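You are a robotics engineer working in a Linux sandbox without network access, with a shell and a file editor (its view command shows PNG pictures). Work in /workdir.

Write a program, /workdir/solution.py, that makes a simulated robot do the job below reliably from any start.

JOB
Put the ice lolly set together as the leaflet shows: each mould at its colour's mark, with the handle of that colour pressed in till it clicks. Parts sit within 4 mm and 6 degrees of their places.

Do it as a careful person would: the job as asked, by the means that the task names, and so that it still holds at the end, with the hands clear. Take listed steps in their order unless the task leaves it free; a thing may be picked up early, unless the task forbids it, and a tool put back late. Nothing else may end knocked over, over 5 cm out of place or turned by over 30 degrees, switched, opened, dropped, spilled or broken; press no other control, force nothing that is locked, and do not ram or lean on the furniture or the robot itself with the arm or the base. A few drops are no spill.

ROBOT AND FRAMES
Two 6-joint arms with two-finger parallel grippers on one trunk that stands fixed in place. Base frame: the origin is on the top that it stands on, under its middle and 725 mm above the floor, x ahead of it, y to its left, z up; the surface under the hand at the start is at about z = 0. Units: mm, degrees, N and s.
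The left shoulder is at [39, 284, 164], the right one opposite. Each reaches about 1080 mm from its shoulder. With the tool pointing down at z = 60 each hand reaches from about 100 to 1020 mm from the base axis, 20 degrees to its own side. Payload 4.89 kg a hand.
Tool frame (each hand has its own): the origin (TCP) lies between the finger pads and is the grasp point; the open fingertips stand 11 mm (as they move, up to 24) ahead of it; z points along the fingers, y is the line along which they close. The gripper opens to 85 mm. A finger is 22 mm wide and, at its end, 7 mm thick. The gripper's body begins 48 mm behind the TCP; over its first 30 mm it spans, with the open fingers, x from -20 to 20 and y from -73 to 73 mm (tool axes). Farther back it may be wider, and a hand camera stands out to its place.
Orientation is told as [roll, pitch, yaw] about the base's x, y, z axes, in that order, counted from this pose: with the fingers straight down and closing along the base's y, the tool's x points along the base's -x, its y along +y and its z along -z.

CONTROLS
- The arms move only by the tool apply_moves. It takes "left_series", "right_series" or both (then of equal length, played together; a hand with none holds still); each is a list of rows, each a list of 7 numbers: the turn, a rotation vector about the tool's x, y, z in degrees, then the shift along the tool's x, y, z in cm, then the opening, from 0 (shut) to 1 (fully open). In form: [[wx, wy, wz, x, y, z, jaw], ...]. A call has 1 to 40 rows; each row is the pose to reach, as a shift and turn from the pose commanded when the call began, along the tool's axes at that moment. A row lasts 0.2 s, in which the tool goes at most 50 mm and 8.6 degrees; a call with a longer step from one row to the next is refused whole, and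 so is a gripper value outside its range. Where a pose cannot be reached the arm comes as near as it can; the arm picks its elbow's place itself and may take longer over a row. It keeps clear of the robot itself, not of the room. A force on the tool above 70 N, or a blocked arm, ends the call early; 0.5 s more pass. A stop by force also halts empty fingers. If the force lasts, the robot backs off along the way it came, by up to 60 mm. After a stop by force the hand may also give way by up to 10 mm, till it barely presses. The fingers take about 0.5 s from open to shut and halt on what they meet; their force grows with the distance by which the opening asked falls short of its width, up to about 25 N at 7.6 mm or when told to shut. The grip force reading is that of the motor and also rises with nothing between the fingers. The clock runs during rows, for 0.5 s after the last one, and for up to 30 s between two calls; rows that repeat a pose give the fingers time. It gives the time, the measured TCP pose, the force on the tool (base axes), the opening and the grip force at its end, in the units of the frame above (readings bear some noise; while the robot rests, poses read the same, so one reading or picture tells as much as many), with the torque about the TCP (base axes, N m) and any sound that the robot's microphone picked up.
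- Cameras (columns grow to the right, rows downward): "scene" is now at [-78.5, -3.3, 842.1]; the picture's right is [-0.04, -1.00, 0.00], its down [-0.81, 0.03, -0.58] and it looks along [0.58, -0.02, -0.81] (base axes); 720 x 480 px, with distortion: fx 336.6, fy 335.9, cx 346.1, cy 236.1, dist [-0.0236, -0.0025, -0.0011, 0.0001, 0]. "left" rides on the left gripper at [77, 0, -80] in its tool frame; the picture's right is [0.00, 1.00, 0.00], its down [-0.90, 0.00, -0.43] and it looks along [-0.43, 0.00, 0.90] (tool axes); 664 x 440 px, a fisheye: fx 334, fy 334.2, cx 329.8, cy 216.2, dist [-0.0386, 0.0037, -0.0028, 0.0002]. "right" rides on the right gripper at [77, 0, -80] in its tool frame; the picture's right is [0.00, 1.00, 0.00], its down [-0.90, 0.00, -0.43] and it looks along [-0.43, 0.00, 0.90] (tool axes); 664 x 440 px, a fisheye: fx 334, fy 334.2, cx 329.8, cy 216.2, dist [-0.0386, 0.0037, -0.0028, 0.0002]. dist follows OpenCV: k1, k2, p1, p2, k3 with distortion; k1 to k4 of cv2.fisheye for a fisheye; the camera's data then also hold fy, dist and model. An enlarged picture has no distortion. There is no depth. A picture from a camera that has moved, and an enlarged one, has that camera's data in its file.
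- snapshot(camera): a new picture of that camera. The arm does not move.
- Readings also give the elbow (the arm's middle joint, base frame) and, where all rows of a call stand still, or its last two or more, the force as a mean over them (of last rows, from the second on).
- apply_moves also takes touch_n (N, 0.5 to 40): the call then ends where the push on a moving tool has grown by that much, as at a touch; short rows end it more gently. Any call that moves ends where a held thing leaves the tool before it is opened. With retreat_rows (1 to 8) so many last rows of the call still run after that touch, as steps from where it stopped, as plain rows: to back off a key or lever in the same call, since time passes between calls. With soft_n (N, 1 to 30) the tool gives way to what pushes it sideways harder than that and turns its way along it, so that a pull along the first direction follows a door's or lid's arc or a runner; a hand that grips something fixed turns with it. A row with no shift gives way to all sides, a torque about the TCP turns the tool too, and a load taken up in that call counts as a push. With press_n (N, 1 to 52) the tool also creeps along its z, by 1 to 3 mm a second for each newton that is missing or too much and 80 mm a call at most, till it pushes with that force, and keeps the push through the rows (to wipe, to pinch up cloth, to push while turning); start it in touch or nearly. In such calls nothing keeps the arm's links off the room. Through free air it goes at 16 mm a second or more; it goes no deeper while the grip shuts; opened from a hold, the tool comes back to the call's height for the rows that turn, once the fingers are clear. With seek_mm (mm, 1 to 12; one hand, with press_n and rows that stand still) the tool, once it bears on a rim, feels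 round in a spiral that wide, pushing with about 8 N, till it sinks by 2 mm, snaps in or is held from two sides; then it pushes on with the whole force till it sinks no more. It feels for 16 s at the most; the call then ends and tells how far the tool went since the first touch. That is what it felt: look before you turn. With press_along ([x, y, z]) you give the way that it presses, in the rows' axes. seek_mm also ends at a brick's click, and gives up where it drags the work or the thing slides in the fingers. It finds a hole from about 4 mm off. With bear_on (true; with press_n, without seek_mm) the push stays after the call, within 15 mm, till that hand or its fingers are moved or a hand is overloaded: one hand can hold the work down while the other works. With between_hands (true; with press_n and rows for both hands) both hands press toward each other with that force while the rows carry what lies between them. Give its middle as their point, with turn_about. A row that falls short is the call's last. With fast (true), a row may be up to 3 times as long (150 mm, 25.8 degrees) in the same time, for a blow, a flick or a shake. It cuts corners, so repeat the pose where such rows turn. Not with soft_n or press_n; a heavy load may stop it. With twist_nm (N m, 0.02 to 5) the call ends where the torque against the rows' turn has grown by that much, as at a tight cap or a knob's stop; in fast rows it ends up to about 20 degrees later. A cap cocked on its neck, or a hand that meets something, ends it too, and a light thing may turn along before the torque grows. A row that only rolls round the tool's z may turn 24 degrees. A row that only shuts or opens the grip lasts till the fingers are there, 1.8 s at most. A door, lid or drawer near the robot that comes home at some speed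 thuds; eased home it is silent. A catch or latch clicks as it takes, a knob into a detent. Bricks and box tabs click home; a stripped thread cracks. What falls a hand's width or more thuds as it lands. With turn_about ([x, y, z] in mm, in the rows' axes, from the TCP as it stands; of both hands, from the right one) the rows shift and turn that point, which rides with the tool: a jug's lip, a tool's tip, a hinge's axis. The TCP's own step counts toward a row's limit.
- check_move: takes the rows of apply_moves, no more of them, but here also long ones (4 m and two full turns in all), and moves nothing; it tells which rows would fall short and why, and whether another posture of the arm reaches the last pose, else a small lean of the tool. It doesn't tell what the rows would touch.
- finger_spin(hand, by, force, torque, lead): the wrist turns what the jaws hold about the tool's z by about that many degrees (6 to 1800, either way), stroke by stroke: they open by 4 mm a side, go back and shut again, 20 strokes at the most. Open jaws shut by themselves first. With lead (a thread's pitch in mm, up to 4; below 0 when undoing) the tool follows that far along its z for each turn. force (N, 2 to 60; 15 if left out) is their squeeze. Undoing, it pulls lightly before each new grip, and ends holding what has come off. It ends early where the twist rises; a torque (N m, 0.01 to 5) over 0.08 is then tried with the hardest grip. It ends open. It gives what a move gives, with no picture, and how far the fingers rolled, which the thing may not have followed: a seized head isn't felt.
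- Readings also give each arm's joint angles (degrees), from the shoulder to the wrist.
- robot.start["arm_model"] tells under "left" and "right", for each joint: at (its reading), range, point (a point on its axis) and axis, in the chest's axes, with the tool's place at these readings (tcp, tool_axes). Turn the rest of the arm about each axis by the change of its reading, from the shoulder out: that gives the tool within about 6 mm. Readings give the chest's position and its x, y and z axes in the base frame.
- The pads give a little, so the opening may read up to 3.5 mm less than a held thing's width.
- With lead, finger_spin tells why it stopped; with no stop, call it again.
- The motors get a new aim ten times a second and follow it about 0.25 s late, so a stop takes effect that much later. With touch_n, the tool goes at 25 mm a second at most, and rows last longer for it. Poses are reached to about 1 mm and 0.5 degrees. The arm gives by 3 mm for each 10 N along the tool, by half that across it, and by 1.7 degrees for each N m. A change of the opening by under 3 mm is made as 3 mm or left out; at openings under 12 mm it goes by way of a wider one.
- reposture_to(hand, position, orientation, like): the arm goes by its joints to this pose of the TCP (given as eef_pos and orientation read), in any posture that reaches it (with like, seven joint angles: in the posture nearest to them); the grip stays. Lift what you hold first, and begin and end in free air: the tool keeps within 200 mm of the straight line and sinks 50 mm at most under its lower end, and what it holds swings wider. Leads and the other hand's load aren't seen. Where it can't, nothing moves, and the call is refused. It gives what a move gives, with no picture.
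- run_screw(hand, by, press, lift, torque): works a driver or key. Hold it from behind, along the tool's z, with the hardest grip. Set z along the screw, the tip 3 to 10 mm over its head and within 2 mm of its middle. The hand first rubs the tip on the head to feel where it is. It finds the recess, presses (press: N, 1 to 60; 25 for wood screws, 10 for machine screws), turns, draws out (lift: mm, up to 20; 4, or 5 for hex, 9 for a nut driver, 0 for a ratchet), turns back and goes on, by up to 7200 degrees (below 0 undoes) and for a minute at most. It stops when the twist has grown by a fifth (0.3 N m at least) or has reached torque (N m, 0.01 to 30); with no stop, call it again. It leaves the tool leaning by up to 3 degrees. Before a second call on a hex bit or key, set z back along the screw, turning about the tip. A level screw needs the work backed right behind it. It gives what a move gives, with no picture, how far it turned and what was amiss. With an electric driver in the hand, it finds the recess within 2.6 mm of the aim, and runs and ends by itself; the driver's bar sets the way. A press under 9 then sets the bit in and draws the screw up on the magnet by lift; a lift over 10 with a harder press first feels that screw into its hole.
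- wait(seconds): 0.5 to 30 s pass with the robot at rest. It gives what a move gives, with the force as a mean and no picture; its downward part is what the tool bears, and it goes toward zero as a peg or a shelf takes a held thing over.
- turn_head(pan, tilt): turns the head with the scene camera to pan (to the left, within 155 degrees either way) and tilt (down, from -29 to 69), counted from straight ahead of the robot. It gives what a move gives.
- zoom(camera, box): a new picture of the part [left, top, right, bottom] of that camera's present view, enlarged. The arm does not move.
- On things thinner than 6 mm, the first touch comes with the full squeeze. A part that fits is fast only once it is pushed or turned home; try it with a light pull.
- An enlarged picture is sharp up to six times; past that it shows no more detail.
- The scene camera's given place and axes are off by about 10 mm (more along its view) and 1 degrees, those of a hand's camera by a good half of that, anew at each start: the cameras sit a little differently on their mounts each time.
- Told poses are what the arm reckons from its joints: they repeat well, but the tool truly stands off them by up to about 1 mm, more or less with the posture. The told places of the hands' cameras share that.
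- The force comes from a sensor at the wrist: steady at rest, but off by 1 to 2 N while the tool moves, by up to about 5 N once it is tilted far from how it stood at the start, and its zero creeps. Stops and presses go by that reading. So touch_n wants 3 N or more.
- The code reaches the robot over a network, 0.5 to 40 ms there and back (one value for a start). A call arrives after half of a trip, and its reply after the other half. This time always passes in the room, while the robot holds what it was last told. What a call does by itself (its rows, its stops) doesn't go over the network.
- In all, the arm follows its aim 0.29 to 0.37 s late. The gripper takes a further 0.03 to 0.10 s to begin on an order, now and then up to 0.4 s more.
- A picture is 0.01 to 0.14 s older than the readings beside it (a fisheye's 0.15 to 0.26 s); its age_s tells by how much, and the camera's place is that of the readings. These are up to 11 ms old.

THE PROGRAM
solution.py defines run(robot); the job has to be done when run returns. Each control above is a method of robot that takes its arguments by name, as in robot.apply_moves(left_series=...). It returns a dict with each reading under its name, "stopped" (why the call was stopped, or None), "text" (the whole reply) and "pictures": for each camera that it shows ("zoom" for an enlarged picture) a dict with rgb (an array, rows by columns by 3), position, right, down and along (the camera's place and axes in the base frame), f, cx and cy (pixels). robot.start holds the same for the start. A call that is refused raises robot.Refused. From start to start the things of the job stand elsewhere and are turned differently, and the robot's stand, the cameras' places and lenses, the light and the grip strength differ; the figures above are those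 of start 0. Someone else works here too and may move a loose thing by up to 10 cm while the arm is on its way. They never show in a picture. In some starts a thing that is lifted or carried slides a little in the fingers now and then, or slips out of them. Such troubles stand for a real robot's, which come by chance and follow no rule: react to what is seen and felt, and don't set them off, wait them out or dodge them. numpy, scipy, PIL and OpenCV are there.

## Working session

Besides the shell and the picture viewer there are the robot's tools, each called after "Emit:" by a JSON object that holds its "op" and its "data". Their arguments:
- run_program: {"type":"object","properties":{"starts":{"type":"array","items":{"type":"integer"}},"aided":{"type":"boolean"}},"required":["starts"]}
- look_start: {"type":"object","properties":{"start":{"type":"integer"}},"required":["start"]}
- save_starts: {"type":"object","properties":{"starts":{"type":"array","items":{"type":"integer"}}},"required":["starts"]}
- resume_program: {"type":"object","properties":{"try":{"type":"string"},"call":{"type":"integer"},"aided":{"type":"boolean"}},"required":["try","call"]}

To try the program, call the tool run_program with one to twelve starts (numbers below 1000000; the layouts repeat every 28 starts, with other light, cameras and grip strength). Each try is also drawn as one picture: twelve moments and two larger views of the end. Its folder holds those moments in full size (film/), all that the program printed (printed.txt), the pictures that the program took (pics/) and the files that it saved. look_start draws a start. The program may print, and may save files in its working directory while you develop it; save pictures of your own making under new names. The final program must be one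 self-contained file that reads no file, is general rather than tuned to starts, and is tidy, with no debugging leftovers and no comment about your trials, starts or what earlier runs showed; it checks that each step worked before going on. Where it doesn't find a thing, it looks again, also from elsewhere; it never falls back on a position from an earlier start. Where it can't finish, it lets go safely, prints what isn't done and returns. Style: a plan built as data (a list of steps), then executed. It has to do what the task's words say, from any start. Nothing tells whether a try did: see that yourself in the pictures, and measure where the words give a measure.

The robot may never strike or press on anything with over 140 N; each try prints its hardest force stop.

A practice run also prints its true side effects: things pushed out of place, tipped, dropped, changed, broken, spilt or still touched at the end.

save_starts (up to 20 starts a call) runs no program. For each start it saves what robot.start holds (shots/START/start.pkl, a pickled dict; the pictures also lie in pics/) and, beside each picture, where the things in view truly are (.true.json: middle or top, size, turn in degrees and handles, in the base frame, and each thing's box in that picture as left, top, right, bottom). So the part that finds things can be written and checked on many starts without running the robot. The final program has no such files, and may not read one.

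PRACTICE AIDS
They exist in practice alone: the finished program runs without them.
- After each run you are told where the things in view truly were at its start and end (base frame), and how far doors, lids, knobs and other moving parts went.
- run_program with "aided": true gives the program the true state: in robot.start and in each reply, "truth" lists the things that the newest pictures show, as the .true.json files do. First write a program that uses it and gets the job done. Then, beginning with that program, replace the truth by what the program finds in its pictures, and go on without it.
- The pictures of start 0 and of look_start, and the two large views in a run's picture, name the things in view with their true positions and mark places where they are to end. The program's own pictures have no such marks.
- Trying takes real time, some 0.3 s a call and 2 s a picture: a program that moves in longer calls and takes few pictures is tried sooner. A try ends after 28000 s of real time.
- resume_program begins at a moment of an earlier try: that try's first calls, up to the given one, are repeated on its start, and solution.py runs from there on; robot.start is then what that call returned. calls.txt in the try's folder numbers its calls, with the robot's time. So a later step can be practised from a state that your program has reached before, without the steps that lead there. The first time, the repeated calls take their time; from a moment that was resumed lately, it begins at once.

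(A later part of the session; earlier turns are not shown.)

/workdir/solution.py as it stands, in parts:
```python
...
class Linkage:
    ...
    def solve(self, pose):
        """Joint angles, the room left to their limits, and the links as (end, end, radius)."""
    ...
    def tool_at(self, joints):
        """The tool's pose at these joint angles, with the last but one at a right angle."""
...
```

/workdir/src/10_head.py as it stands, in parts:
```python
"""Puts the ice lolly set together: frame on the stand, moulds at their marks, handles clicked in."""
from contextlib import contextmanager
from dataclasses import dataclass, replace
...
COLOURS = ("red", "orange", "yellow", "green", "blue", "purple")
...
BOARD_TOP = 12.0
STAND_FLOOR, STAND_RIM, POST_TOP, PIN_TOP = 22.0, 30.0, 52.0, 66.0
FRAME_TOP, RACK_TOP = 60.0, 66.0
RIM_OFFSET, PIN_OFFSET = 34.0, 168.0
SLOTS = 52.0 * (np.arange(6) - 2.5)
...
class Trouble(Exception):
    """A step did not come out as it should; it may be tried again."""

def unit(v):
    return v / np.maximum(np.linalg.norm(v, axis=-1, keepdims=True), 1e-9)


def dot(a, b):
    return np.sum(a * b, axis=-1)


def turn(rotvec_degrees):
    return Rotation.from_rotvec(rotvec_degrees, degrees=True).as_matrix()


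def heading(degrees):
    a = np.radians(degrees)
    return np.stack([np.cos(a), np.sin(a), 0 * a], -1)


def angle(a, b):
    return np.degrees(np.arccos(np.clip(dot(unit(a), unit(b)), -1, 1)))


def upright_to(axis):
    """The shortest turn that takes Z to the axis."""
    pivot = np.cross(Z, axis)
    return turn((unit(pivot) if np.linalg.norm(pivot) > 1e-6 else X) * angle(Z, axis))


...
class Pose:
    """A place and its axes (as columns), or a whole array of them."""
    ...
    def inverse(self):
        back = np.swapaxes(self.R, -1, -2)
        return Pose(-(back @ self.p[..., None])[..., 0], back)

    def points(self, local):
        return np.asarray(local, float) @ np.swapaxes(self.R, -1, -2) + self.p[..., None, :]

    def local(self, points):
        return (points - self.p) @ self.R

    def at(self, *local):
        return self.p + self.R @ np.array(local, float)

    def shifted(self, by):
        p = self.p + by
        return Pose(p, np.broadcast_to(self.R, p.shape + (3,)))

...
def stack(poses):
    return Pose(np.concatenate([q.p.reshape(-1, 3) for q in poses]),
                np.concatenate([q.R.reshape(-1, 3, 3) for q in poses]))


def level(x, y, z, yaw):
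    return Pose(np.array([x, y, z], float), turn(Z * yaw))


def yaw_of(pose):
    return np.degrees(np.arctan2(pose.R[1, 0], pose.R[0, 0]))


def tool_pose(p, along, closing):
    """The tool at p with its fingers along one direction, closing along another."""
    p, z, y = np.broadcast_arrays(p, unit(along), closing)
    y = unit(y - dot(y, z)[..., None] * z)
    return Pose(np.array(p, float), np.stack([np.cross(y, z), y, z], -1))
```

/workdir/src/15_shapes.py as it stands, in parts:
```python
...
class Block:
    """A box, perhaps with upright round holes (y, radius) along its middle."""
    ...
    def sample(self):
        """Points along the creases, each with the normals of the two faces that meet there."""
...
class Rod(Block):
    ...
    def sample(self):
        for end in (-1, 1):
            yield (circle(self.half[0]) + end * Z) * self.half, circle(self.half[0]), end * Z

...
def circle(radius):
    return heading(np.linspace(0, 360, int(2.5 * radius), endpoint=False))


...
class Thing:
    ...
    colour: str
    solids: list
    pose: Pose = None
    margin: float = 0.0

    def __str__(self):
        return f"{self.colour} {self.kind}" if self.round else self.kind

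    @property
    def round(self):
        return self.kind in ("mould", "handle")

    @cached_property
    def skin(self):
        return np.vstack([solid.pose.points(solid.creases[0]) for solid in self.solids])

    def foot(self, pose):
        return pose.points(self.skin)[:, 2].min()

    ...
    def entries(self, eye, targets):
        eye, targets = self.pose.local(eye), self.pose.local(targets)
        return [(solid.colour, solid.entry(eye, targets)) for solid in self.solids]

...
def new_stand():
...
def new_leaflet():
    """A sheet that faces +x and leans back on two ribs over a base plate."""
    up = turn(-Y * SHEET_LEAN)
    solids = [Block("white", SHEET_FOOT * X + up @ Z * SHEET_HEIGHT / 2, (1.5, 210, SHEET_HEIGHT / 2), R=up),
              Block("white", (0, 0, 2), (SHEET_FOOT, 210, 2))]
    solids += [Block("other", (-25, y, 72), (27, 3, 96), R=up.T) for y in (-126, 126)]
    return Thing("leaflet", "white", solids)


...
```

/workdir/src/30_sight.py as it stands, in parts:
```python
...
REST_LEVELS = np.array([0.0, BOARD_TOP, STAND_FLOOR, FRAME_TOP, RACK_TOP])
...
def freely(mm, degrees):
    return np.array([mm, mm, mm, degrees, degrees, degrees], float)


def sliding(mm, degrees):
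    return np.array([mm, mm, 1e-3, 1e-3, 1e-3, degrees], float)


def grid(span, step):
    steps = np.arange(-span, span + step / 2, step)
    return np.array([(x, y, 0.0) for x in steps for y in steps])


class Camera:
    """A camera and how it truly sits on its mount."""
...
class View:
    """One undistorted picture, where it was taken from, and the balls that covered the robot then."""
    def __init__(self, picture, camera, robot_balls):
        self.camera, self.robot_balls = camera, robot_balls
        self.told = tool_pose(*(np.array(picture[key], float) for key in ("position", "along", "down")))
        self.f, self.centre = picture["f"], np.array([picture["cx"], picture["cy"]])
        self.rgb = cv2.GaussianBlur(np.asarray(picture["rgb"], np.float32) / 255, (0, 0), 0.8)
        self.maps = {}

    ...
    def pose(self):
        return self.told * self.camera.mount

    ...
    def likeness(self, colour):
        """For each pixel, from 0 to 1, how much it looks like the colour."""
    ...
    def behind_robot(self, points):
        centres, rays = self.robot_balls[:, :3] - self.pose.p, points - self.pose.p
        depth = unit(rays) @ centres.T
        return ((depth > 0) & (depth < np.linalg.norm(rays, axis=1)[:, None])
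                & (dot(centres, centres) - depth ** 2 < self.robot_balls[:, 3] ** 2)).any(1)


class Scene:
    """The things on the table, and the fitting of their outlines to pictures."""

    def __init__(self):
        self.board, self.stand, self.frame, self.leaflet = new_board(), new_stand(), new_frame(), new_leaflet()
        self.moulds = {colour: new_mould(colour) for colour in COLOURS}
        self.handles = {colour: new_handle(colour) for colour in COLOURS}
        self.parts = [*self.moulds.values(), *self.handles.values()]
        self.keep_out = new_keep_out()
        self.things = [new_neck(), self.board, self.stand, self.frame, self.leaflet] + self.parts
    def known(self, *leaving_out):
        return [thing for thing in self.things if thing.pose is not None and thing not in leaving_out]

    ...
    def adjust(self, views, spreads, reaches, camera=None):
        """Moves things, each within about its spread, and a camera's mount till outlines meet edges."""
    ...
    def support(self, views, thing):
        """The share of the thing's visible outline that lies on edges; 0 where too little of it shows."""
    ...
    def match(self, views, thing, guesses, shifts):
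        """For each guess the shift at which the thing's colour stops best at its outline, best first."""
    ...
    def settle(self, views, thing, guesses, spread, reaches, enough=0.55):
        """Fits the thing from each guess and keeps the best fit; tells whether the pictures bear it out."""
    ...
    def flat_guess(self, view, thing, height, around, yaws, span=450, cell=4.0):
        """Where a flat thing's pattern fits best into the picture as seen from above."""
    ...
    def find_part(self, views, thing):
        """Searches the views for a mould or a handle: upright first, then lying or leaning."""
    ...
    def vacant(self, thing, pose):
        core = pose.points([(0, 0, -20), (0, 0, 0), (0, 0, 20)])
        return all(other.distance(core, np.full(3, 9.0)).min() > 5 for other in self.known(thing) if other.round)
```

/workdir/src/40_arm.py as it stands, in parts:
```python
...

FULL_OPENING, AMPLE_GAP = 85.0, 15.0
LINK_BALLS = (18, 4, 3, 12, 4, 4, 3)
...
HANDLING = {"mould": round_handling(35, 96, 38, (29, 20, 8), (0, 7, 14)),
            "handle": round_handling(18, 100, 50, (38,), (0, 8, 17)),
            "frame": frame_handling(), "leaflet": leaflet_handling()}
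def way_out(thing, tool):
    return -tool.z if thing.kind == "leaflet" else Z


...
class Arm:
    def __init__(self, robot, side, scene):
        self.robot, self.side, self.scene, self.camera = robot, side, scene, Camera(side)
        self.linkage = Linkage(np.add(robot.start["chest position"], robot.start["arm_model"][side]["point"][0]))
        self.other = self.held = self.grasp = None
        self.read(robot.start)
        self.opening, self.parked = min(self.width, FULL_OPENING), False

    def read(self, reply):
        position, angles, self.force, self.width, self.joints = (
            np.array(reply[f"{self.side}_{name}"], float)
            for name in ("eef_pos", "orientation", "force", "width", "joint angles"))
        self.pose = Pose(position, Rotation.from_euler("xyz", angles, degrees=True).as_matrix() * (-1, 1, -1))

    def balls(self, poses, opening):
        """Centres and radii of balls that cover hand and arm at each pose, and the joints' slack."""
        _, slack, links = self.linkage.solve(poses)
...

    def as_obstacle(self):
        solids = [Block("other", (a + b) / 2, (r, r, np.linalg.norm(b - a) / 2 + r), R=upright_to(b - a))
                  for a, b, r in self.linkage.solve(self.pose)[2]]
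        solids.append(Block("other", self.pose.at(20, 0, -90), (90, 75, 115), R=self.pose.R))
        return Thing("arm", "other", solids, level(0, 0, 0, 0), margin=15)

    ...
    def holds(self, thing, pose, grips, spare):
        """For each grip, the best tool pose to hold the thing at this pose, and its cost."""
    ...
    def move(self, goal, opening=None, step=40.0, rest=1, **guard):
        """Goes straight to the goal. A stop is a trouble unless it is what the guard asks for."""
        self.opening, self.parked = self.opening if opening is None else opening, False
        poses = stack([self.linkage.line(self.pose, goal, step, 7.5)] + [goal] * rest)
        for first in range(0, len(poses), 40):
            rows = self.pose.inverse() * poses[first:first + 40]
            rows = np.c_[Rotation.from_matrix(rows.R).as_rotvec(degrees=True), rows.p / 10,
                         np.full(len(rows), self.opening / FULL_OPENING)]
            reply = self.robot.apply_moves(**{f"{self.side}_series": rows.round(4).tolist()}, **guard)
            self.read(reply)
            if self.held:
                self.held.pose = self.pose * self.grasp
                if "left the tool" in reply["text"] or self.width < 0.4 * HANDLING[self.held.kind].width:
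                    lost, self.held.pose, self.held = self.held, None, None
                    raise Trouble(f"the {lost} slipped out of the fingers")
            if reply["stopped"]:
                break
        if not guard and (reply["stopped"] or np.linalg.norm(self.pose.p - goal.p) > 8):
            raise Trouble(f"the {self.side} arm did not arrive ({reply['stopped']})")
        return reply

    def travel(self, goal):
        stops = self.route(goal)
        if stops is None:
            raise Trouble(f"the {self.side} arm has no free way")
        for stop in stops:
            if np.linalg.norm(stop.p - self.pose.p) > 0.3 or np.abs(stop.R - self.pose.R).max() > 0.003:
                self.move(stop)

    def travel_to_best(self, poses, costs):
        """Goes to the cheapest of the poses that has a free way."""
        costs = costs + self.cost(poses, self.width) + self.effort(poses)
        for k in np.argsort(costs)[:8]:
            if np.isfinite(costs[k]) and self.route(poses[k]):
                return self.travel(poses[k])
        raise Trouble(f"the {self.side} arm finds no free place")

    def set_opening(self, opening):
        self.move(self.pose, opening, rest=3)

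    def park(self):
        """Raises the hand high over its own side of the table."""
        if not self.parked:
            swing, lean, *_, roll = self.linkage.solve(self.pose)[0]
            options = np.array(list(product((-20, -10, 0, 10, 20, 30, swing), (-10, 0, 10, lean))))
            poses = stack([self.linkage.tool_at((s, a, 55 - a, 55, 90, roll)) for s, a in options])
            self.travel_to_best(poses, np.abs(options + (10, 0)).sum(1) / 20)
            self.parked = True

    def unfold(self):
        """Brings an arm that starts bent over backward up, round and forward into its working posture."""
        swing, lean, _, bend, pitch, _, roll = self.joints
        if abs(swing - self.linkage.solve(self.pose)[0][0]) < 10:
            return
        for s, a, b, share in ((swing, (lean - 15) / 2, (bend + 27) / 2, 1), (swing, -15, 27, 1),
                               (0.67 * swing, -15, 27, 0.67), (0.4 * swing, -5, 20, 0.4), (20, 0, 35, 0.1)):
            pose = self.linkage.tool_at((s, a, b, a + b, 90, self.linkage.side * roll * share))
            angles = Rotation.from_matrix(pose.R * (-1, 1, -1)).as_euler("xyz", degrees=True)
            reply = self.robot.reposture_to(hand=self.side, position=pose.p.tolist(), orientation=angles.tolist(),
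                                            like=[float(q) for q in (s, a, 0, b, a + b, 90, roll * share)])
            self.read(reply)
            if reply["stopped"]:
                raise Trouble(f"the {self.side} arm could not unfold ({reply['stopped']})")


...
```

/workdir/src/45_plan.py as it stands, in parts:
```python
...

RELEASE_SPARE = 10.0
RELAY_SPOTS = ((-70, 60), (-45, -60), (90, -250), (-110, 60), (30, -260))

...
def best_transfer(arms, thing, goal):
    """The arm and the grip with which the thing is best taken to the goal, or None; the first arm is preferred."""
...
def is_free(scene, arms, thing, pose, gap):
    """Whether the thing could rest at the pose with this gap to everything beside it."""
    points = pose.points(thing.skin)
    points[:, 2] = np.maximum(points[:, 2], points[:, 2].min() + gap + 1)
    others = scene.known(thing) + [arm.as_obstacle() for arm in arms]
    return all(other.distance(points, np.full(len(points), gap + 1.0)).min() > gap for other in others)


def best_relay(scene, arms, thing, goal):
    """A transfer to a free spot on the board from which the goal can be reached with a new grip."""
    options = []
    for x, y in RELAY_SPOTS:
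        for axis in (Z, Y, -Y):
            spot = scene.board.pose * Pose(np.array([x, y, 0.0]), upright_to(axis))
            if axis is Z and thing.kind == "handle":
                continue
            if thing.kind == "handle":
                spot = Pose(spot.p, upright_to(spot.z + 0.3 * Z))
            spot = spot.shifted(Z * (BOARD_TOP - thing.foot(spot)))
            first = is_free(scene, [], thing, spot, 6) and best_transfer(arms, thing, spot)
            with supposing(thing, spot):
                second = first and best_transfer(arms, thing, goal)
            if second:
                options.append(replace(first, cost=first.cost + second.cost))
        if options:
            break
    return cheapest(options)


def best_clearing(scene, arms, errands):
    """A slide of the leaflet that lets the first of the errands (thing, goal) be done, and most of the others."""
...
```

View /workdir/m.png

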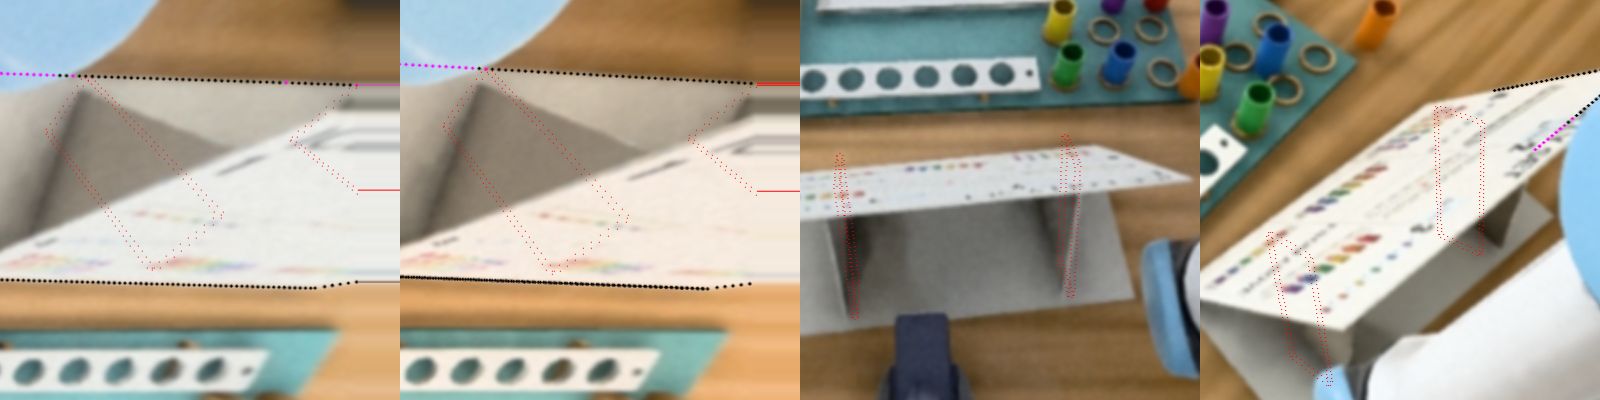

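```bash
cd /workdir && python - <<'E'
s=open('src/15_shapes.py').read()
s=s.replace('''(-25, y, 72), (27, 3, 96), R=up.T) for y in (-126, 126)]''','''(-40, y, 104), (20, 3, 104), R=turn(15 * Y)) for y in (-132, 132)]''')
open('src/15_shapes.py','w').write(s)
s=open('src/40_arm.py').read()
s=s.replace('''        self.other = self.held = self.grasp = None
        self.read(robot.start)
        self.opening, self.parked = min(self.width, FULL_OPENING), False
''','''        self.other = self.held = self.grasp = self.taken_at = None
        self.clicked = self.parked = False
        self.read(robot.start)
        self.opening, self.rest, self.rest_joints = min(self.width, FULL_OPENING), self.pose, (-10, 0)
''')
s=s.replace('''.as_matrix() * (-1, 1, -1))

    def balls''','''.as_matrix() * (-1, 1, -1))
        self.clicked |= bool(re.search("heard:.*(snap|click)", reply["text"]))

    def balls''')
s=s.replace('''    def as_obstacle(self):
''','''    def as_obstacle(self):
        """The arm where it rests while the other one works."""
''').replace('''self.linkage.solve(self.pose)[2]]
        solids.append(Block("other", self.pose.at(20, 0, -90), (90, 75, 115), R=self.pose.R))''','''self.linkage.solve(self.rest)[2]]
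        solids.append(Block("other", self.rest.at(20, 0, -90), (90, 75, 115), R=self.rest.R))''')
s=s.replace('''        """Goes to the cheapest of the poses that has a free way."""''','''        """Goes to the cheapest of the poses that has a free way, and tells which it was."""''').replace('''                return self.travel(poses[k])
''','''                self.travel(poses[k])
                return k
''')
a=s.index('            swing, lean, *_, roll'); b=s.index('    def unfold')
s=s[:a]+'''            swing, *_, roll = self.linkage.solve(self.pose)[0]
            options = np.array([*product((-20, -10, 0, 10, 20, 30, swing), (-10, 0, 10)), self.rest_joints])
            poses = stack([self.linkage.tool_at((s, a, 55 - a, 55, 90, np.clip(roll, -90, 90))) for s, a in options])
            self.rest_joints = options[self.travel_to_best(poses, np.abs(options - self.rest_joints).sum(1) / 20)]
            self.rest, self.parked = self.pose, True

    def lower(self, goal, touch=8.0, step=4.0):
        """Feels its way to the goal and tells how far short of it something stopped the tool."""
        start = self.pose.p
        self.move(goal, step=step, touch_n=touch)
        return dot(goal.p - self.pose.p, unit(goal.p - start))

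    def press(self, force, **options):
        self.move(self.pose, rest=7, press_n=force, press_along=(-self.pose.R[2]).tolist(), **options)

    def ease_off(self, unloaded):
        """Rises till the tool bears no more than it did in free air."""
        for _ in range(6):
            load = self.force[2] - unloaded[2]
            if load < 4:
                break
            self.move(self.pose.shifted(Z * 0.35 * load), touch_n=40)

    def take(self, thing):
        self.set_opening(0)
        if abs(self.width - HANDLING[thing.kind].width + 1) > 4:
            thing.pose = None
            raise Trouble(f"the fingers missed the {thing}")
        self.held, self.grasp, self.taken_at = thing, self.pose.inverse() * thing.pose, self.pose

    def release(self):
        thing, self.held = self.held, None
        self.set_opening(HANDLING[thing.kind].width + RELEASE_SPARE)
        self.move(self.pose.shifted(way_out(thing, self.pose) * HANDLING[thing.kind].lift), step=15)

'''+s[b:]
s=s.replace('FULL_OPENING, AMPLE_GAP = 85.0, 15.0','FULL_OPENING, RELEASE_SPARE, AMPLE_GAP = 85.0, 12.0, 15.0')
s=s.replace("self.width < 0.4 * HANDLING[self.held.kind].width","self.width < HANDLING[self.held.kind].width - 12")
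s=s.replace('''            self.read(reply)
            if reply["stopped"]:
                raise''','''            self.read(reply)
            self.rest = self.pose
            if reply["stopped"]:
                raise''')
open('src/40_arm.py','w').write(s)
s=open('src/45_plan.py').read()
s=s.replace('RELEASE_SPARE = 10.0\n','')
s=s.replace('''    options = []
    for x, y in RELAY_SPOTS:''','''    options, grips = [], HANDLING[thing.kind].grips
    if not any(np.isfinite(arm.holds(thing, thing.pose, grips, 10)[1]).any() for arm in arms):
        return None
    for x, y in RELAY_SPOTS:''')
open('src/45_plan.py','w').write(s)
s=open('src/30_sight.py').read()
s+='''
    def follow_part(self, views, thing):
        """Finds a part again near where it was last seen."""
        near = self.match(views, thing, [thing.pose.shifted(rise * Z) for rise in (0, -8, 8)], grid(10, 2))
        return self.settle(views, thing, near[:2] + [thing.pose], freely(5, 5), (4, 2, 1.5))

    def stands_upright(self, views, thing):
        """Tries the part as standing straight on one of the known levels, and keeps that where it fits as well."""
        if angle(thing.pose.z, Z) > 15:
            return False
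        upright, sight = Pose(thing.pose.p, np.eye(3)), thing.pose.p - views[-1].pose.p
        drops = sorted(REST_LEVELS - thing.foot(upright), key=abs)
        guesses = [upright.shifted(drop * sight / sight[2]) for drop in drops if abs(drop) < 14]
        enough = max(0.5, self.support(views, thing) - 0.12)
        return self.settle(views, thing, guesses, sliding(5, 1e-3), (4, 2, 1.5), enough)

    def find_mouth(self, views, mould):
        """Turns the mould's axis toward the end that shows a dark bore; tells how clear that was."""
        evidence = 0.0
        for view, end in product(views, (-1, 1)):
            rings = mould.pose.points(circle(12) * np.array([9, 15.5])[:, None, None] + 36 * end * Z)
            facing = end * dot(mould.pose.z, unit(view.pose.p - rings.mean((0, 1))))
            bore, rim = np.median(view.sample(view.rgb, rings).sum(-1), 1)
            hidden = [entry < 1 for other in self.known(mould) for _, entry in other.entries(view.pose.p, rings[0])]
            if facing > 0.3 and np.isfinite(bore + rim) and not np.any(hidden + [view.behind_robot(rings[0])]):
                evidence += end * facing * np.clip(0.8 - bore / (rim + 1e-3), -0.2, 0.2)
        if evidence < 0:
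            mould.pose = Pose(mould.pose.p, upright_to(-mould.pose.z))
        return abs(evidence)

    def read_marks(self, views):
        """Each colour's place along the stand, from the marks on one of its rims."""
        readings = []
        for side in (-1, 1):
            spots = np.array([[(side * RIM_OFFSET, y + along, STAND_RIM) for along in (-6, 0, 6)] for y in SLOTS])
            seen = np.array([[view.sample(view.likeness(colour), self.stand.pose.points(spots)).mean(1)
                              for view in views] for colour in COLOURS])
            scores = np.nansum(seen, 1) / np.maximum(np.isfinite(seen).sum(1), 1)
            colours, slots = linear_sum_assignment(-scores)
            readings.append((np.sort(scores[colours, slots])[1], side, slots))
        second_faintest, side, slots = max(readings, key=lambda reading: reading[0])
        if second_faintest < 0.1:
            raise Trouble("the colour marks could not be read")
        self.stand.solids = new_stand().solids + [Block(colour, (side * RIM_OFFSET, y, STAND_RIM - 3.8), (2.2, 11, 4))
                                                  for colour, y in zip(COLOURS, SLOTS[slots])]
        return dict(zip(COLOURS, SLOTS[slots]))
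'''
open('src/30_sight.py','w').write(s)
E
cat > src/50_job.py <<'E'


# ---------------------------------------------------------------- the job

WHOLE_VIEW, TABLE_VIEW = [0, 0, 720, 480], [110, 80, 610, 413]
WIDE_VIEW, CLOSE_VIEW = [62, 0, 602, 358], [112, 0, 552, 290]
HAND_CAMERA, CLEAR_SIGHT = np.array([77.0, 0, -80]), unit(np.array([-0.22, 0, 1]))
SURVEY_SPOTS = ((0, 220, 270), (-30, 60, 230), (-30, -120, 260), (-40, -300, 310))
SEARCH_SPOTS = ((0, 0), (0, 300), (0, -300), (-230, 0), (-200, -450), (-200, 450), (50, -560), (50, 560))


class Job:
    def __init__(self, robot):
        self.robot, self.scene, self.head = robot, Scene(), Camera("scene")
        left, right = self.arms = [Arm(robot, side, self.scene) for side in ("left", "right")]
        left.other, right.other = right, left
        self.slots, self.leaflet_home = {}, None

    # Looking

    def look(self, camera, box=CLOSE_VIEW):
        picture = self.robot.zoom(camera=camera.name, box=box)["pictures"]["zoom"]
        balls = np.vstack([np.column_stack(arm.balls(arm.pose, arm.width)[:2]) for arm in self.arms])
        apart = np.linalg.norm(balls[:, :3] - picture["position"], axis=1) > balls[:, 3] + 25
        return View(picture, camera, balls[apart])

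    def look_at(self, arm, target, distance, earlier=(), box=WIDE_VIEW):
        """A view of the target, as a list of one, from as new a side as the arm allows; empty if it allows none."""
        leans = [Z * 0] + [heading(yaw) * tilt for tilt in (20, 40) for yaw in range(0, 360, 45)]
        R = stack([tool_pose(0 * Z, turn(lean) @ -Z, heading(np.arange(0, 360, 30))) for lean in leans]).R
        poses = Pose(target - R @ (HAND_CAMERA + distance * CLEAR_SIGHT), R)
        costs = angle(poses.z, -Z) / 15
        for view in earlier:
            costs += 6 * np.exp(-angle(R[..., 1], view.pose.R[:, 0]) / 50)
            costs += 6 * np.exp(-angle(R @ CLEAR_SIGHT, target - view.pose.p) / 20)
        try:
            arm.travel_to_best(poses, costs)
        except NoRoom:
            return []
        return [self.look(arm.camera, box)]

    def find_flat(self, views, thing, height):
        scene, spread = self.scene, freely(10, 4) if thing.kind == "frame" and self.slots else sliding(20, 4)
        guesses = (scene.flat_guess(view, thing, height, scene.board.pose.p, range(0, 180, 3)) for view in views)
        return scene.settle(views, thing, guesses, spread, (10, 6, 3, 2), 0.25)

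    def find_leaflet(self, views):
        scene, leaflet = self.scene, self.scene.leaflet
        if leaflet.pose is not None and scene.settle(views, leaflet, [leaflet.pose], sliding(10, 2), (12, 6, 3), 0.6):
            return
        guesses = [scene.board.pose * level(-300, y, 0, yaw) for y in (-200, 0, 200) for yaw in range(-45, 46, 5)]
        guesses = scene.match(views, leaflet, guesses, grid(120, 10))[:3]
        if not scene.settle(views, leaflet, guesses, sliding(20, 5), (20, 10, 5), 0.3):
            raise Trouble("the leaflet is not to be seen")

    def identify(self, views, thing):
        if thing.round:
            return self.scene.find_part(views, thing)
        return self.find_flat(views, thing, 25 * (thing.kind == "frame"))

    def search(self, things):
        """Looks for what is not known, from the head and then with a hand from one place after another."""
        views = []
        for (x, y), arm in product(SEARCH_SPOTS, self.arms[:]):
            if all(thing.pose is not None for thing in things):
                return
            if arm is not self.arms[0] and y * arm.linkage.side < 400:
                continue
            self.use(arm)
            views = views[-2:] + self.look_at(arm, self.scene.board.pose.at(x, y, 20), 340)
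            head_view = self.look(self.head, TABLE_VIEW)
            for thing in things:
                if thing.pose is None:
                    self.identify([head_view] + views, thing)
        if any(thing.pose is None for thing in things):
            raise Trouble("not found: " + ", ".join(str(thing) for thing in things if thing.pose is None))

    def examine(self, arm, thing):
        """Measures the thing from close by, and from several sides unless it simply stands."""
        scene, views = self.scene, [self.look(arm.camera)]
        if thing.round:
            found = scene.follow_part(views, thing)
        else:
            found = scene.settle(views, thing, [thing.pose], freely(5, 2), (6, 3, 1.5, 1))
        if not found:
            thing.pose = None
            raise Trouble(f"the {thing} is not where it was")
        if thing.round and not scene.stands_upright(views, thing):
            for _ in range(2):
                views += self.look_at(arm, thing.pose.p, 200, views, CLOSE_VIEW)
            scene.adjust(views, {thing: freely(8, 8)}, (8, 4, 2, 1.5))
        if thing.kind == "mould" and scene.find_mouth(views, thing) < 0.05:
            for end in (-1, 1):
                views += self.look_at(arm, thing.pose.at(0, 0, 90 * end), 170, views)
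            scene.find_mouth(views, thing)

    # Handling

    def use(self, arm):
        """Gives the table over to this arm, which first learns how its camera sits."""
        if arm is not self.arms[0]:
            arm.other.park()
            self.arms.reverse()
        if not arm.camera.calibrated:
            scene, views = self.scene, []
            for y in (0, -100, -40, -140):
                views += self.look_at(arm, scene.stand.pose.at(0, y, 20), 240, views)
            fixed = {thing: sliding(1e-3, 1e-3) for thing in (scene.board, scene.stand, scene.frame) if thing.pose}
            scene.adjust(views, fixed, (14, 10, 6, 3), arm.camera)
            loose = {thing: sliding(2, 0.3) for thing in scene.known(scene.things[0], scene.board, scene.leaflet)}
            scene.adjust(views, loose, (3, 2, 1), arm.camera)
            if not views or scene.support(views, scene.stand) < 0.4:
                raise Trouble(f"the {arm.side} camera could not be calibrated")
            arm.camera.calibrated = True

    def anchor(self, thing):
        """What the thing sits on, and its place there."""
        if thing.kind == "handle":
            return self.scene.moulds[thing.colour], level(0, 0, 28, 0)
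        if thing.kind == "mould":
            return self.scene.stand, level(0, self.slots[thing.colour], STAND_FLOOR + 36, 0)
        return self.scene.stand, level(0, 0, FRAME_TOP - 4, 0)

    def goal(self, thing):
        base, place = self.anchor(thing)
        return base.pose * place

    def is_home(self, thing):
        goal = self.goal(thing)
        return np.linalg.norm(thing.pose.p - goal.p) < 3.5 and angle(thing.pose.z, goal.z) < 5

    def choose(self, thing):
        """A transfer to the thing's place, if need be with the leaflet slid aside, or else to a handier spot."""
        scene, goal = self.scene, self.goal(thing)
        if not scene.vacant(thing, goal):
            raise Trouble(f"the place of the {thing} is taken")
        transfer = best_transfer(self.arms, thing, goal)
        if not transfer:
            blocked = [mould for mould in scene.known(thing) if mould.kind == "mould" and not self.is_home(mould)
                       and not best_transfer(self.arms, mould, self.goal(mould))]
            slide = best_clearing(scene, self.arms, [(part, self.goal(part)) for part in [thing] + blocked])
            if slide:
                self.leaflet_home = self.leaflet_home or scene.leaflet.pose
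                self.slide_leaflet(slide)
                transfer = best_transfer(self.arms, thing, goal)
        transfer = transfer or thing.round and best_relay(scene, self.arms, thing, goal)
        if not transfer:
            raise Trouble(f"no hand can get at the {thing}")
        return transfer

    def slide_leaflet(self, slide):
        arm, leaflet = slide.arm, self.scene.leaflet
        self.use(arm)
        arm.travel(slide.pick.shifted(-50 * slide.pick.z))
        arm.set_opening(35)
        if arm.lower(slide.pick, touch=4) > 5:
            raise Trouble("the fingers met something at the leaflet")
        arm.take(leaflet)
        arm.lower(slide.put, touch=12)
        arm.release()
        arm.park()
        self.find_leaflet([self.look(self.head, TABLE_VIEW)])

    def pick_up(self, thing):
        """Lifts the thing and tells the transfer meant for it; None if it turns out to be in its place."""
        how, transfer = HANDLING[thing.kind], self.choose(thing)
        for _ in range(3):
            arm = transfer.arm
            self.use(arm)
            arm.travel(transfer.pick.shifted(Z * 0.8 * how.lift))
            arm.set_opening(FULL_OPENING)
            self.examine(arm, thing)
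            if thing.kind != "handle" and self.is_home(thing):
                return None
            transfer = best_transfer([arm], thing, self.goal(thing)) or self.choose(thing)
            if transfer.arm is arm is self.arms[0] and not arm.parked:
                break
        else:
            raise Trouble(f"no steady plan for the {thing}")
        arm.set_opening(how.width + transfer.spare)
        arm.travel(transfer.pick.shifted(Z * 0.5 * how.lift))
        if arm.lower(transfer.pick, touch=6) > 3:
            thing.pose = None
            raise Trouble(f"the fingers met something at the {thing}")
        arm.take(thing)
        arm.move(arm.pose.shifted(Z * how.lift), step=15)
        return transfer

    def aim(self, arm, goal):
        """The tool's pose that brings what it holds to the goal with the least turn."""
        thing = arm.held
        if thing.round:
            goal = Pose(goal.p, thing.pose.R @ upright_to(goal.z @ thing.pose.R))
        elif dot(goal.R[:, 0], thing.pose.R[:, 0]) < 0:
            goal = goal * level(0, 0, 0, 180)
        return goal * arm.grasp.inverse()

    def check_grasp(self, arm):
        """Measures how the held thing sits in the fingers now."""
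        thing, views = arm.held, [self.look(arm.camera)]
        guesses = [(arm.pose * Pose(0 * Z, turn(Y * swing)) * arm.grasp).shifted(-Z * sag)
                   for swing in (0, -8, 8) for sag in (0, 8)]
        self.scene.settle(views, thing, guesses, freely(4, 3), (6, 4, 2, 1, 1))
        arm.grasp = arm.pose.inverse() * thing.pose
        return views

    def seat(self, arm, put):
        """Lowers the held thing into its place, lets go once it is down, and looks at the result."""
        scene, thing = self.scene, arm.held
        how, base = HANDLING[thing.kind], self.anchor(thing)[0]
        aside = -70 * scene.board.pose.R[:, 0] * (thing.kind == "frame")
        for attempt in range(4):
            arm.travel(put.shifted(Z * how.lift + aside))
            views = self.check_grasp(arm)
            if not scene.settle(views, base, [base.pose], sliding(2, 0.2), (4, 2, 1), 0.3):
                base.pose = None
                raise Trouble(f"the {base} is not where it was")
            put = self.aim(arm, self.goal(thing))
            arm.travel(put.shifted(Z * (how.lift - 5)))
            for _ in range(2):
                arm.move(put.shifted(Z * (how.entry + 12)), step=15)
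            unloaded, arm.clicked = arm.force, False
            short = arm.lower(put.shifted(-2 * Z), step=3) - 2
            if thing.kind == "handle" and short < 7:
                for force in (20, 50):
                    if not arm.clicked:
                        arm.press(force)
            elif 2.5 < short < how.entry - 1.5:
                arm.press(10, seek_mm=3)
                short = arm.pose.p[2] - put.p[2]
            arm.ease_off(unloaded)
            if short < (7 if thing.kind == "handle" else 2.5):
                break
            arm.move(put.shifted(Z * how.lift), step=15)
        else:
            raise Trouble(f"the {thing} does not go in")
        arm.release()
        arm.travel(arm.pose.shifted(aside))
        thing.pose = self.goal(thing)
        views = [self.look(arm.camera)]
        if not scene.settle(views, thing, [thing.pose], sliding(2, 0.2), (3, 1.5), 0.45):
            thing.pose = None
        if thing.pose is None or not self.is_home(thing):
            raise Trouble(f"the {thing} does not sit in its place")
        if thing.kind == "handle" and not arm.clicked:
            raise Trouble(f"the {thing} did not click")

    def put_down(self, arm, put):
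        arm.travel(put.shifted(Z * 50))
        arm.lower(put.shifted(-10 * Z), touch=5, step=3)
        arm.release()

    def recover(self):
        """Backs the working hand off, sets down what it still holds, and looks for what has gone astray."""
        arm, scene = self.arms[0], self.scene
        if not arm.held and arm.opening < arm.width + 1 < 50:
            arm.set_opening(arm.width + RELEASE_SPARE)
        if arm.pose.p[2] < 170:
            arm.lower(arm.pose.shifted(Z * (180 - arm.pose.p[2])), touch=25)
        if arm.held:
            thing = arm.held
            shifts = [scene.board.pose.at(x, y, BOARD_TOP) - [*thing.pose.p[:2], thing.foot(thing.pose)]
                      for x, y in RELAY_SPOTS]
            puts = [arm.pose.shifted(shift) for shift in shifts
                    if is_free(scene, [], thing, thing.pose.shifted(shift), 6)]
            self.put_down(arm, (puts + [arm.taken_at])[0])
        if self.slots:
            self.search(scene.things)

    # Steps

    def survey(self):
        """Finds everything, and learns how the head's and the left hand's cameras sit."""
        scene, arm = self.scene, self.arms[0]
        board, stand, frame, leaflet = scene.board, scene.stand, scene.frame, scene.leaflet
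        for each in self.arms:
            each.unfold()
        for pan, box in ((0, TABLE_VIEW), (-35, WHOLE_VIEW), (35, WHOLE_VIEW)):
            self.robot.turn_head(pan=pan, tilt=60)
            above = self.look(self.head, box)
            guess = scene.flat_guess(above, board, 0, 450 * X, range(0, 360, 4), span=720, cell=8.0)
            if (scene.settle([above], board, [guess], sliding(20, 4), (16, 8, 4), 0.2)
                    and self.find_flat([above], frame, 30)):
                break
        else:
            raise Trouble("the board is not to be seen")
        self.find_leaflet([above])
        scene.keep_out.pose, leaflet.margin, from_head = board.pose, 45, unit(above.pose.local(frame.pose.p))

        views = self.look_at(arm, board.pose.at(0, 60, 20), 360)
        if not (views and self.find_flat(views, frame, 30) and self.find_flat(views, stand, 0)):
            raise Trouble("the frame and the stand are not to be seen")
        correction = turn(np.degrees(np.cross(from_head, unit(above.pose.local(frame.pose.p)))))
        before, self.head.mount = above.pose, self.head.mount * Pose(0 * Z, correction)
        for thing in (board, leaflet):
            thing.pose = thing.pose.shifted((above.pose.at(*before.local(thing.pose.p)) - thing.pose.p) * (1, 1, 0))
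        flat = {thing: sliding(15, 3) for thing in (board, stand, frame, leaflet)}
        landmarks = {**flat, frame: sliding(1e-3, 1e-3), stand: sliding(1e-3, 1e-3)}
        scene.adjust([above], landmarks, (16, 10, 6, 3), self.head)
        leaflet.margin = 15

        for x, y, distance in SURVEY_SPOTS:
            views += self.look_at(arm, board.pose.at(x, y, 30), distance, views)
        scene.adjust(views, {thing: flat[thing] for thing in (board, stand, frame)}, (16, 12, 8, 4), arm.camera)
        scene.adjust(views, {thing: flat[thing] for thing in (stand, frame)}, (3, 1.5, 1), arm.camera)
        if len(views) < 3 or scene.support(views, frame) < 0.6:
            raise Trouble("the views of the frame do not agree")
        scene.adjust([above] + views, landmarks, (12, 8, 4, 2), self.head)
        scene.keep_out.pose, leaflet.margin, arm.camera.calibrated = board.pose, 0, True
        for part in scene.parts:
            scene.find_part([above] + views, part)
        self.slots = scene.read_marks(views)
        for each in self.arms:
            each.park()
        self.search(scene.parts)

    def fit(self, kind, colour=None):
        """Brings the frame, a mould or a handle to its place."""
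        thing = next(t for t in self.scene.things if t.kind == kind and colour in (None, t.colour))
        for _ in range(4):
            self.search([self.anchor(thing)[0], thing])
            transfer = self.pick_up(thing)
            if not transfer:
                return
            if np.allclose(transfer.goal.p, self.goal(thing).p):
                return self.seat(transfer.arm, transfer.put)
            transfer.arm.travel(transfer.put.shifted(Z * HANDLING[kind].lift))
            self.check_grasp(transfer.arm)
            self.put_down(transfer.arm, self.aim(transfer.arm, transfer.goal))
        raise Trouble(f"the {thing} cannot be turned the right way up")

    def restore_leaflet(self):
        leaflet, home = self.scene.leaflet, self.leaflet_home
        if home:
            slide = best_transfer(self.arms, leaflet, home)
            if not slide:
                raise Trouble("no hand can get at the leaflet")
            self.slide_leaflet(slide)
            if np.linalg.norm(leaflet.pose.p - home.p) > 25:
                raise Trouble("the leaflet is not back in its place")

    def withdraw(self):
        for arm in self.arms:
            arm.park()


@dataclass(eq=False)
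class Step:
    """Steps of one stage may be taken in any order; a stage begins when those before it are done."""
    stage: int
    title: str
    action: callable
    arguments: tuple = ()
    tries: int = 0


def make_plan():
    return [Step(0, "find the parts and read the marks", Job.survey),
            Step(1, "frame onto the stand's pins", Job.fit, ("frame",)),
            *(Step(2, f"{colour} mould to its mark", Job.fit, ("mould", colour)) for colour in COLOURS),
            *(Step(3, f"{colour} handle clicked in", Job.fit, ("handle", colour)) for colour in COLOURS),
            Step(4, "leaflet back in its place", Job.restore_leaflet),
            Step(5, "hands clear", Job.withdraw)]


def run(robot):
    job, todo = Job(robot), make_plan()
    while todo:
        step = min(todo, key=lambda step: (step.stage, step.tries // 2))
        if step.tries == 6:
            break
        step.tries += 1
        try:
            step.action(job, *step.arguments)
            todo.remove(step)
        except (Trouble, robot.Refused) as trouble:
            print(f"{step.title}: {trouble}")
            with suppress(Trouble, robot.Refused):
                job.recover()
    if todo:
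        print("Not done:", "; ".join(step.title for step in todo))
    else:
        print("The lolly set is put together.")
E
sed -i 's/from contextlib import contextmanager/from contextlib import contextmanager, suppress/' src/10_head.py
python - <<'E'
s=open('/workdir/src/10_head.py').read()
s=s.replace('''def unit(v):''','''class NoRoom(Trouble):
    """An arm has no free way to where it should go; it has not moved."""


def unit(v):''',1).replace('''    @property
    def z(self):''','''    def __bool__(self):
        return True

    @property
    def z(self):''')
s=s.replace('''    def __bool__(self):
        return True

''','')
open('/workdir/src/10_head.py','w').write(s)
s=open('/workdir/src/40_arm.py').read()
s=s.replace('Trouble(f"the {self.side} arm has no','NoRoom(f"the {self.side} arm has no').replace('Trouble(f"the {self.side} arm finds no','NoRoom(f"the {self.side} arm finds no')
open('/workdir/src/40_arm.py','w').write(s)
E
cat > dbg.py <<'E'


# ---- debug harness
import pickle,sys,time,traceback
np.set_printoptions(precision=1,suppress=True,linewidth=250)
_LOG=[];_T={};_t0=time.time();_F=open('log.txt','w');_bad=[0]
class Abort(Exception): pass
def _p(*a): print(f'{time.time()-_t0:4.0f}',*a,file=_F,flush=True)
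def _tn(t): return f'{t.colour} lolly {t.kind}' if t.round else 'lolly '+t.kind
def _err(t):
    q=_T.get(_tn(t))
    if t.pose is None or not q: return f'{t}: {t.pose and t.pose.p} true {q and (q["centre"],q["tilt"])}'
    return f'{t}: err {(t.pose.p-q["centre"])[:3 if t.round or t.kind=="frame" else 2]} tilt {angle(t.pose.z,Z):.1f}/{q["tilt"]}'+('' if t.round else f' yaw {(yaw_of(t.pose)-q["yaw"])%180-90:.2f}')
def _wrap(c,n):
    f=getattr(c,n)
    def deco(g): setattr(c,n,lambda *a,**k:g(f,*a,**k))
    return deco
@_wrap(Job,'look')
def _(f,s,cam,box=CLOSE_VIEW):
    class R:
        def zoom(_,**k):
            r=rb.zoom(**k); R.r=r; return r
    rb=s.robot; s.robot=R()
    try: v=f(s,cam,box)
    finally: s.robot=rb
    for q in R.r.get('truth') or []:
        o=_T.get(q['name']); _T[q['name']]=q; t=[t for t in s.scene.things if _tn(t)==q['name']]
        if o and t and t[0].pose and np.hypot(*(np.array(o['centre'])-q['centre'])[:2])>4 and np.hypot(*(t[0].pose.p-q['centre'])[:2])>4: _p('!! MOVED',q['name'],o['centre'],q['centre'],q['tilt'])
    v.n=len(_LOG); tag=sys._getframe(2).f_code.co_name
    _LOG.append(dict(pic={k:x for k,x in R.r['pictures']['zoom'].items() if k!='rgb'},cam=cam.name,mount=(cam.mount.p,cam.mount.R),balls=v.robot_balls,poses={str(t):(t.pose.p,t.pose.R) for t in s.scene.known()},truth=dict(_T),tag=tag,slots=s.slots,tool={a.side:(a.pose.p,a.pose.R,float(a.width)) for a in s.arms},held=str(s.arms[0].held),cur=getattr(s,'cur',None)))
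    pickle.dump(_LOG,open('log.pkl','wb')); _p('pic',v.n,cam.name,tag)
    return v
@_wrap(Arm,'move')
def _(f,s,goal,*a,**k):
    try:
        r=f(s,goal,*a,**k); return r
    except Trouble as e: r={'text':'TROUBLE '+str(e)}; raise
    except Exception as e: r={'text':'EXC '+str(e)}; raise
    finally: _p(' ',s.side[0],sys._getframe(2).f_code.co_name,goal.p,'d',s.pose.p-goal.p,f'tilt {angle(s.pose.z,-Z):.0f} q',s.joints[[0,1,3,4,5,6]].round().astype(int),'F',s.force,'w',s.width,{x:k[x] for x in k if x.endswith(('_n','mm'))} or '',[l[:110] for l in r['text'].split('\n') if not l.startswith(('left','right','time_s','chest','head','hardest','stops so'))] or '')
@_wrap(Scene,'settle')
def _(f,s,V,t,*a,**k):
    r=f(s,V,t,*a,**k); _p('#',sys._getframe(2).f_code.co_name,[v.n for v in V],r,f'{s.support(V,t):.2f}' if t.pose else '',_err(t)); return r
@_wrap(Scene,'adjust')
def _(f,s,V,sp,re_,cam=None):
    f(s,V,sp,re_,cam)
    if cam: _p('# cal',cam.name,cam.mount.p,Rotation.from_matrix(cam.mount.R).as_rotvec(degrees=True).round(2).tolist(),*[_err(t)+f' {s.support(V,t):.2f}' for t in list(sp)[:4]])
@_wrap(Scene,'find_mouth')
def _(f,s,V,t):
    r=f(s,V,t); _p('# mouth',f'{r:.2f}',_err(t)); return r
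@_wrap(Job,'choose')
def _(f,s,t):
    s.cur=str(t); x=f(s,t); _p('== choose',t,x.arm.side,f'{angle(x.pick.z,-Z):.0f}>{angle(x.put.z,-Z):.0f} cost {x.cost:.0f}',x.goal.p); return x
@_wrap(Job,'recover')
def _(f,s):
    _p('!! TROUBLE',sys.exc_info()[1]); _bad[0]+=1
    if _bad[0]>MAXBAD: raise Abort
    try: f(s)
    except Trouble as e: _p('!! in recover',e); raise
_run=run;MAXBAD=5
def run(robot):
    try: _run(robot)
    except Abort: print('ABORT')
    except Exception: _p(traceback.format_exc()); print(traceback.format_exc()[-600:])
    _p('end')
E
cat > build.sh <<'E'
#!/bin/bash
cd /workdir; cat src/*.py > solution.py; [ "$1" = d ] && cat dbg.py >> solution.py; python -m py_compile solution.py && wc -l solution.py
E
chmod +x build.sh; sed -i 's/MAXBAD=5/MAXBAD=1/' dbg.py; ./build.sh d
```

```text
1463 solution.py
```

Emit:
{"op": "run_program", "data": {"starts": [0], "aided": true}}

```text
start 0: the program ran to its end; ended at 0 s after 0 calls; force stops 0; side effects: none; picture: runs/012_start0/film.png
truly, at the start (base frame, mm): lolly frame middle [390.0, 10.0, 30.0], turned 90.0 degrees; red lolly mould middle [514.0, -368.0, 48.0], turned -30.0 degrees; orange lolly mould middle [367.0, -383.0, 48.0], turned 2.0 degrees; yellow lolly mould middle [465.0, -210.0, 48.0], turned 90.0 degrees; green lolly mould middle [390.0, -210.0, 48.0], turned 90.0 degrees; blue lolly mould middle [390.0, -280.0, 48.0], turned 90.0 degrees; purple lolly mould middle [514.0, -302.0, 48.0], turned 13.0 degrees; red lolly handle middle [450.0, 185.0, 64.0], turned 90.0 degrees; orange lolly handle middle [610.0, 250.0, 64.0], turned 90.0 degrees; yellow lolly handle middle [530.0, 250.0, 64.0], turned 90.0 degrees; green lolly handle middle [610.0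, 185.0, 64.0], turned 90.0 degrees; blue lolly handle middle [450.0, 250.0, 64.0], turned 90.0 degrees; purple lolly handle middle [530.0, 185.0, 64.0], turned 90.0 degrees; lolly board middle [500.0, -50.0, 33.0], turned 90.0 degrees; lolly stand middle [550.0, -35.0, 39.0], turned 90.0 degrees; lolly leaflet middle [183.0, -34.0, 133.0], turned 93.0 degrees
truly, at the end (base frame, mm): lolly frame middle [390.0, 10.0, 30.0], turned 90.0 degrees; red lolly mould middle [514.0, -368.0, 48.0], turned -30.0 degrees; orange lolly mould middle [367.0, -383.0, 48.0], turned 2.0 degrees; yellow lolly mould middle [465.0, -210.0, 48.0], turned 90.0 degrees; green lolly mould middle [390.0, -210.0, 48.0], turned 90.0 degrees; blue lolly mould middle [390.0, -280.0, 48.0], turned 90.0 degrees; purple lolly mould middle [514.0, -302.0, 48.0], turned 13.0 degrees; red lolly handle middle [450.0, 185.0, 64.0], turned 90.0 degrees; orange lolly handle middle [610.0, 250.0, 64.0], turned 90.0 degrees; yellow lolly handle middle [530.0, 250.0, 64.0], turned 90.0 degrees; green lolly handle middle [610.0, 185.0, 64.0], turned 90.0 degrees; blue lolly handle middle [450.0, 250.0, 64.0], turned 90.0 degrees; purple lolly handle middle [530.0, 185.0, 64.0], turned 90.0 degrees; lolly board middle [500.0, -50.0, 33.0], turned 90.0 degrees; lolly stand middle [550.0, -35.0, 39.0], turned 90.0 degrees; lolly leaflet middle [183.0, -34.0, 133.0], turned 93.0 degrees
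tion.py", line 1383, in run
    job, todo = Job(robot), make_plan()
                ~~~^^^^^^^
  File "solution.py", line 1031, in __init__
    left, right = self.arms = [Arm(robot, side, self.scene) for side in ("left", "right")]
                               ~~~^^^^^^^^^^^^^^^^^^^^^^^^^
  File "solution.py", line 751, in __init__
    self.read(robot.start)
    ~~~~~~~~~^^^^^^^^^^^^^
  File "solution.py", line 759, in read
    self.clicked |= bool(re.search("heard:.*(snap|click)", reply["text"]))
                         ^^
NameError: name 're' is not defined. Did you forget to import 're'?
```

```bash
cd /workdir && sed -i 's/^from contextlib import/import re\nfrom contextlib import/' src/10_head.py && wc -l src/*; ./build.sh d; python -m pyflakes solution.py 2>&1 | head -5
```

```text
  117 src/10_head.py
  192 src/15_shapes.py
   94 src/20_kin.py
  286 src/30_sight.py
  247 src/40_arm.py
   81 src/45_plan.py
  383 src/50_job.py
 1400 total
1464 solution.py
python3.13: No module named pyflakes
```

Emit:
{"op": "run_program", "data": {"starts": [0], "aided": true}}

```text
start 0: the program ran to its end; ended at 11 s after 12 calls; force stops 0; side effects: none; picture: runs/013_start0/film.png
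truly, at the start (base frame, mm): lolly frame middle [390.0, 10.0, 30.0], turned 90.0 degrees; red lolly mould middle [514.0, -368.0, 48.0], turned -30.0 degrees; orange lolly mould middle [367.0, -383.0, 48.0], turned 2.0 degrees; yellow lolly mould middle [465.0, -210.0, 48.0], turned 90.0 degrees; green lolly mould middle [390.0, -210.0, 48.0], turned 90.0 degrees; blue lolly mould middle [390.0, -280.0, 48.0], turned 90.0 degrees; purple lolly mould middle [514.0, -302.0, 48.0], turned 13.0 degrees; red lolly handle middle [450.0, 185.0, 64.0], turned 90.0 degrees; orange lolly handle middle [610.0, 250.0, 64.0], turned 90.0 degrees; yellow lolly handle middle [530.0, 250.0, 64.0], turned 90.0 degrees; green lolly handle middle [610.0, 185.0, 64.0], turned 90.0 degrees; blue lolly handle middle [450.0, 250.0, 64.0], turned 90.0 degrees; purple lolly handle middle [530.0, 185.0, 64.0], turned 90.0 degrees; lolly board middle [500.0, -50.0, 33.0], turned 90.0 degrees; lolly stand middle [550.0, -35.0, 39.0], turned 90.0 degrees; lolly leaflet middle [183.0, -34.0, 133.0], turned 93.0 degrees
truly, at the end (base frame, mm): lolly frame middle [390.0, 10.0, 30.0], turned 90.0 degrees; red lolly mould middle [514.0, -368.0, 48.0], turned -30.0 degrees; orange lolly mould middle [367.0, -383.0, 48.0], turned 2.0 degrees; yellow lolly mould middle [465.0, -210.0, 48.0], turned 90.0 degrees; green lolly mould middle [390.0, -210.0, 48.0], turned 90.0 degrees; blue lolly mould middle [390.0, -280.0, 48.0], turned 90.0 degrees; purple lolly mould middle [514.0, -302.0, 48.0], turned 13.0 degrees; red lolly handle middle [450.0, 185.0, 64.0], turned 90.0 degrees; orange lolly handle middle [610.0, 250.0, 64.0], turned 90.0 degrees; yellow lolly handle middle [530.0, 250.0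, 64.0], turned 90.0 degrees; green lolly handle middle [610.0, 185.0, 64.0], turned 90.0 degrees; blue lolly handle middle [450.0, 250.0, 64.0], turned 90.0 degrees; purple lolly handle middle [530.0, 185.0, 64.0], turned 90.0 degrees; lolly board middle [500.0, -50.0, 33.0], turned 90.0 degrees; lolly stand middle [550.0, -35.0, 39.0], turned 90.0 degrees; lolly leaflet middle [183.0, -34.0, 133.0], turned 93.0 degrees
find the parts and read the marks: the board is not to be seen
find the parts and read the marks: the board is not to be seen
ABORT
```

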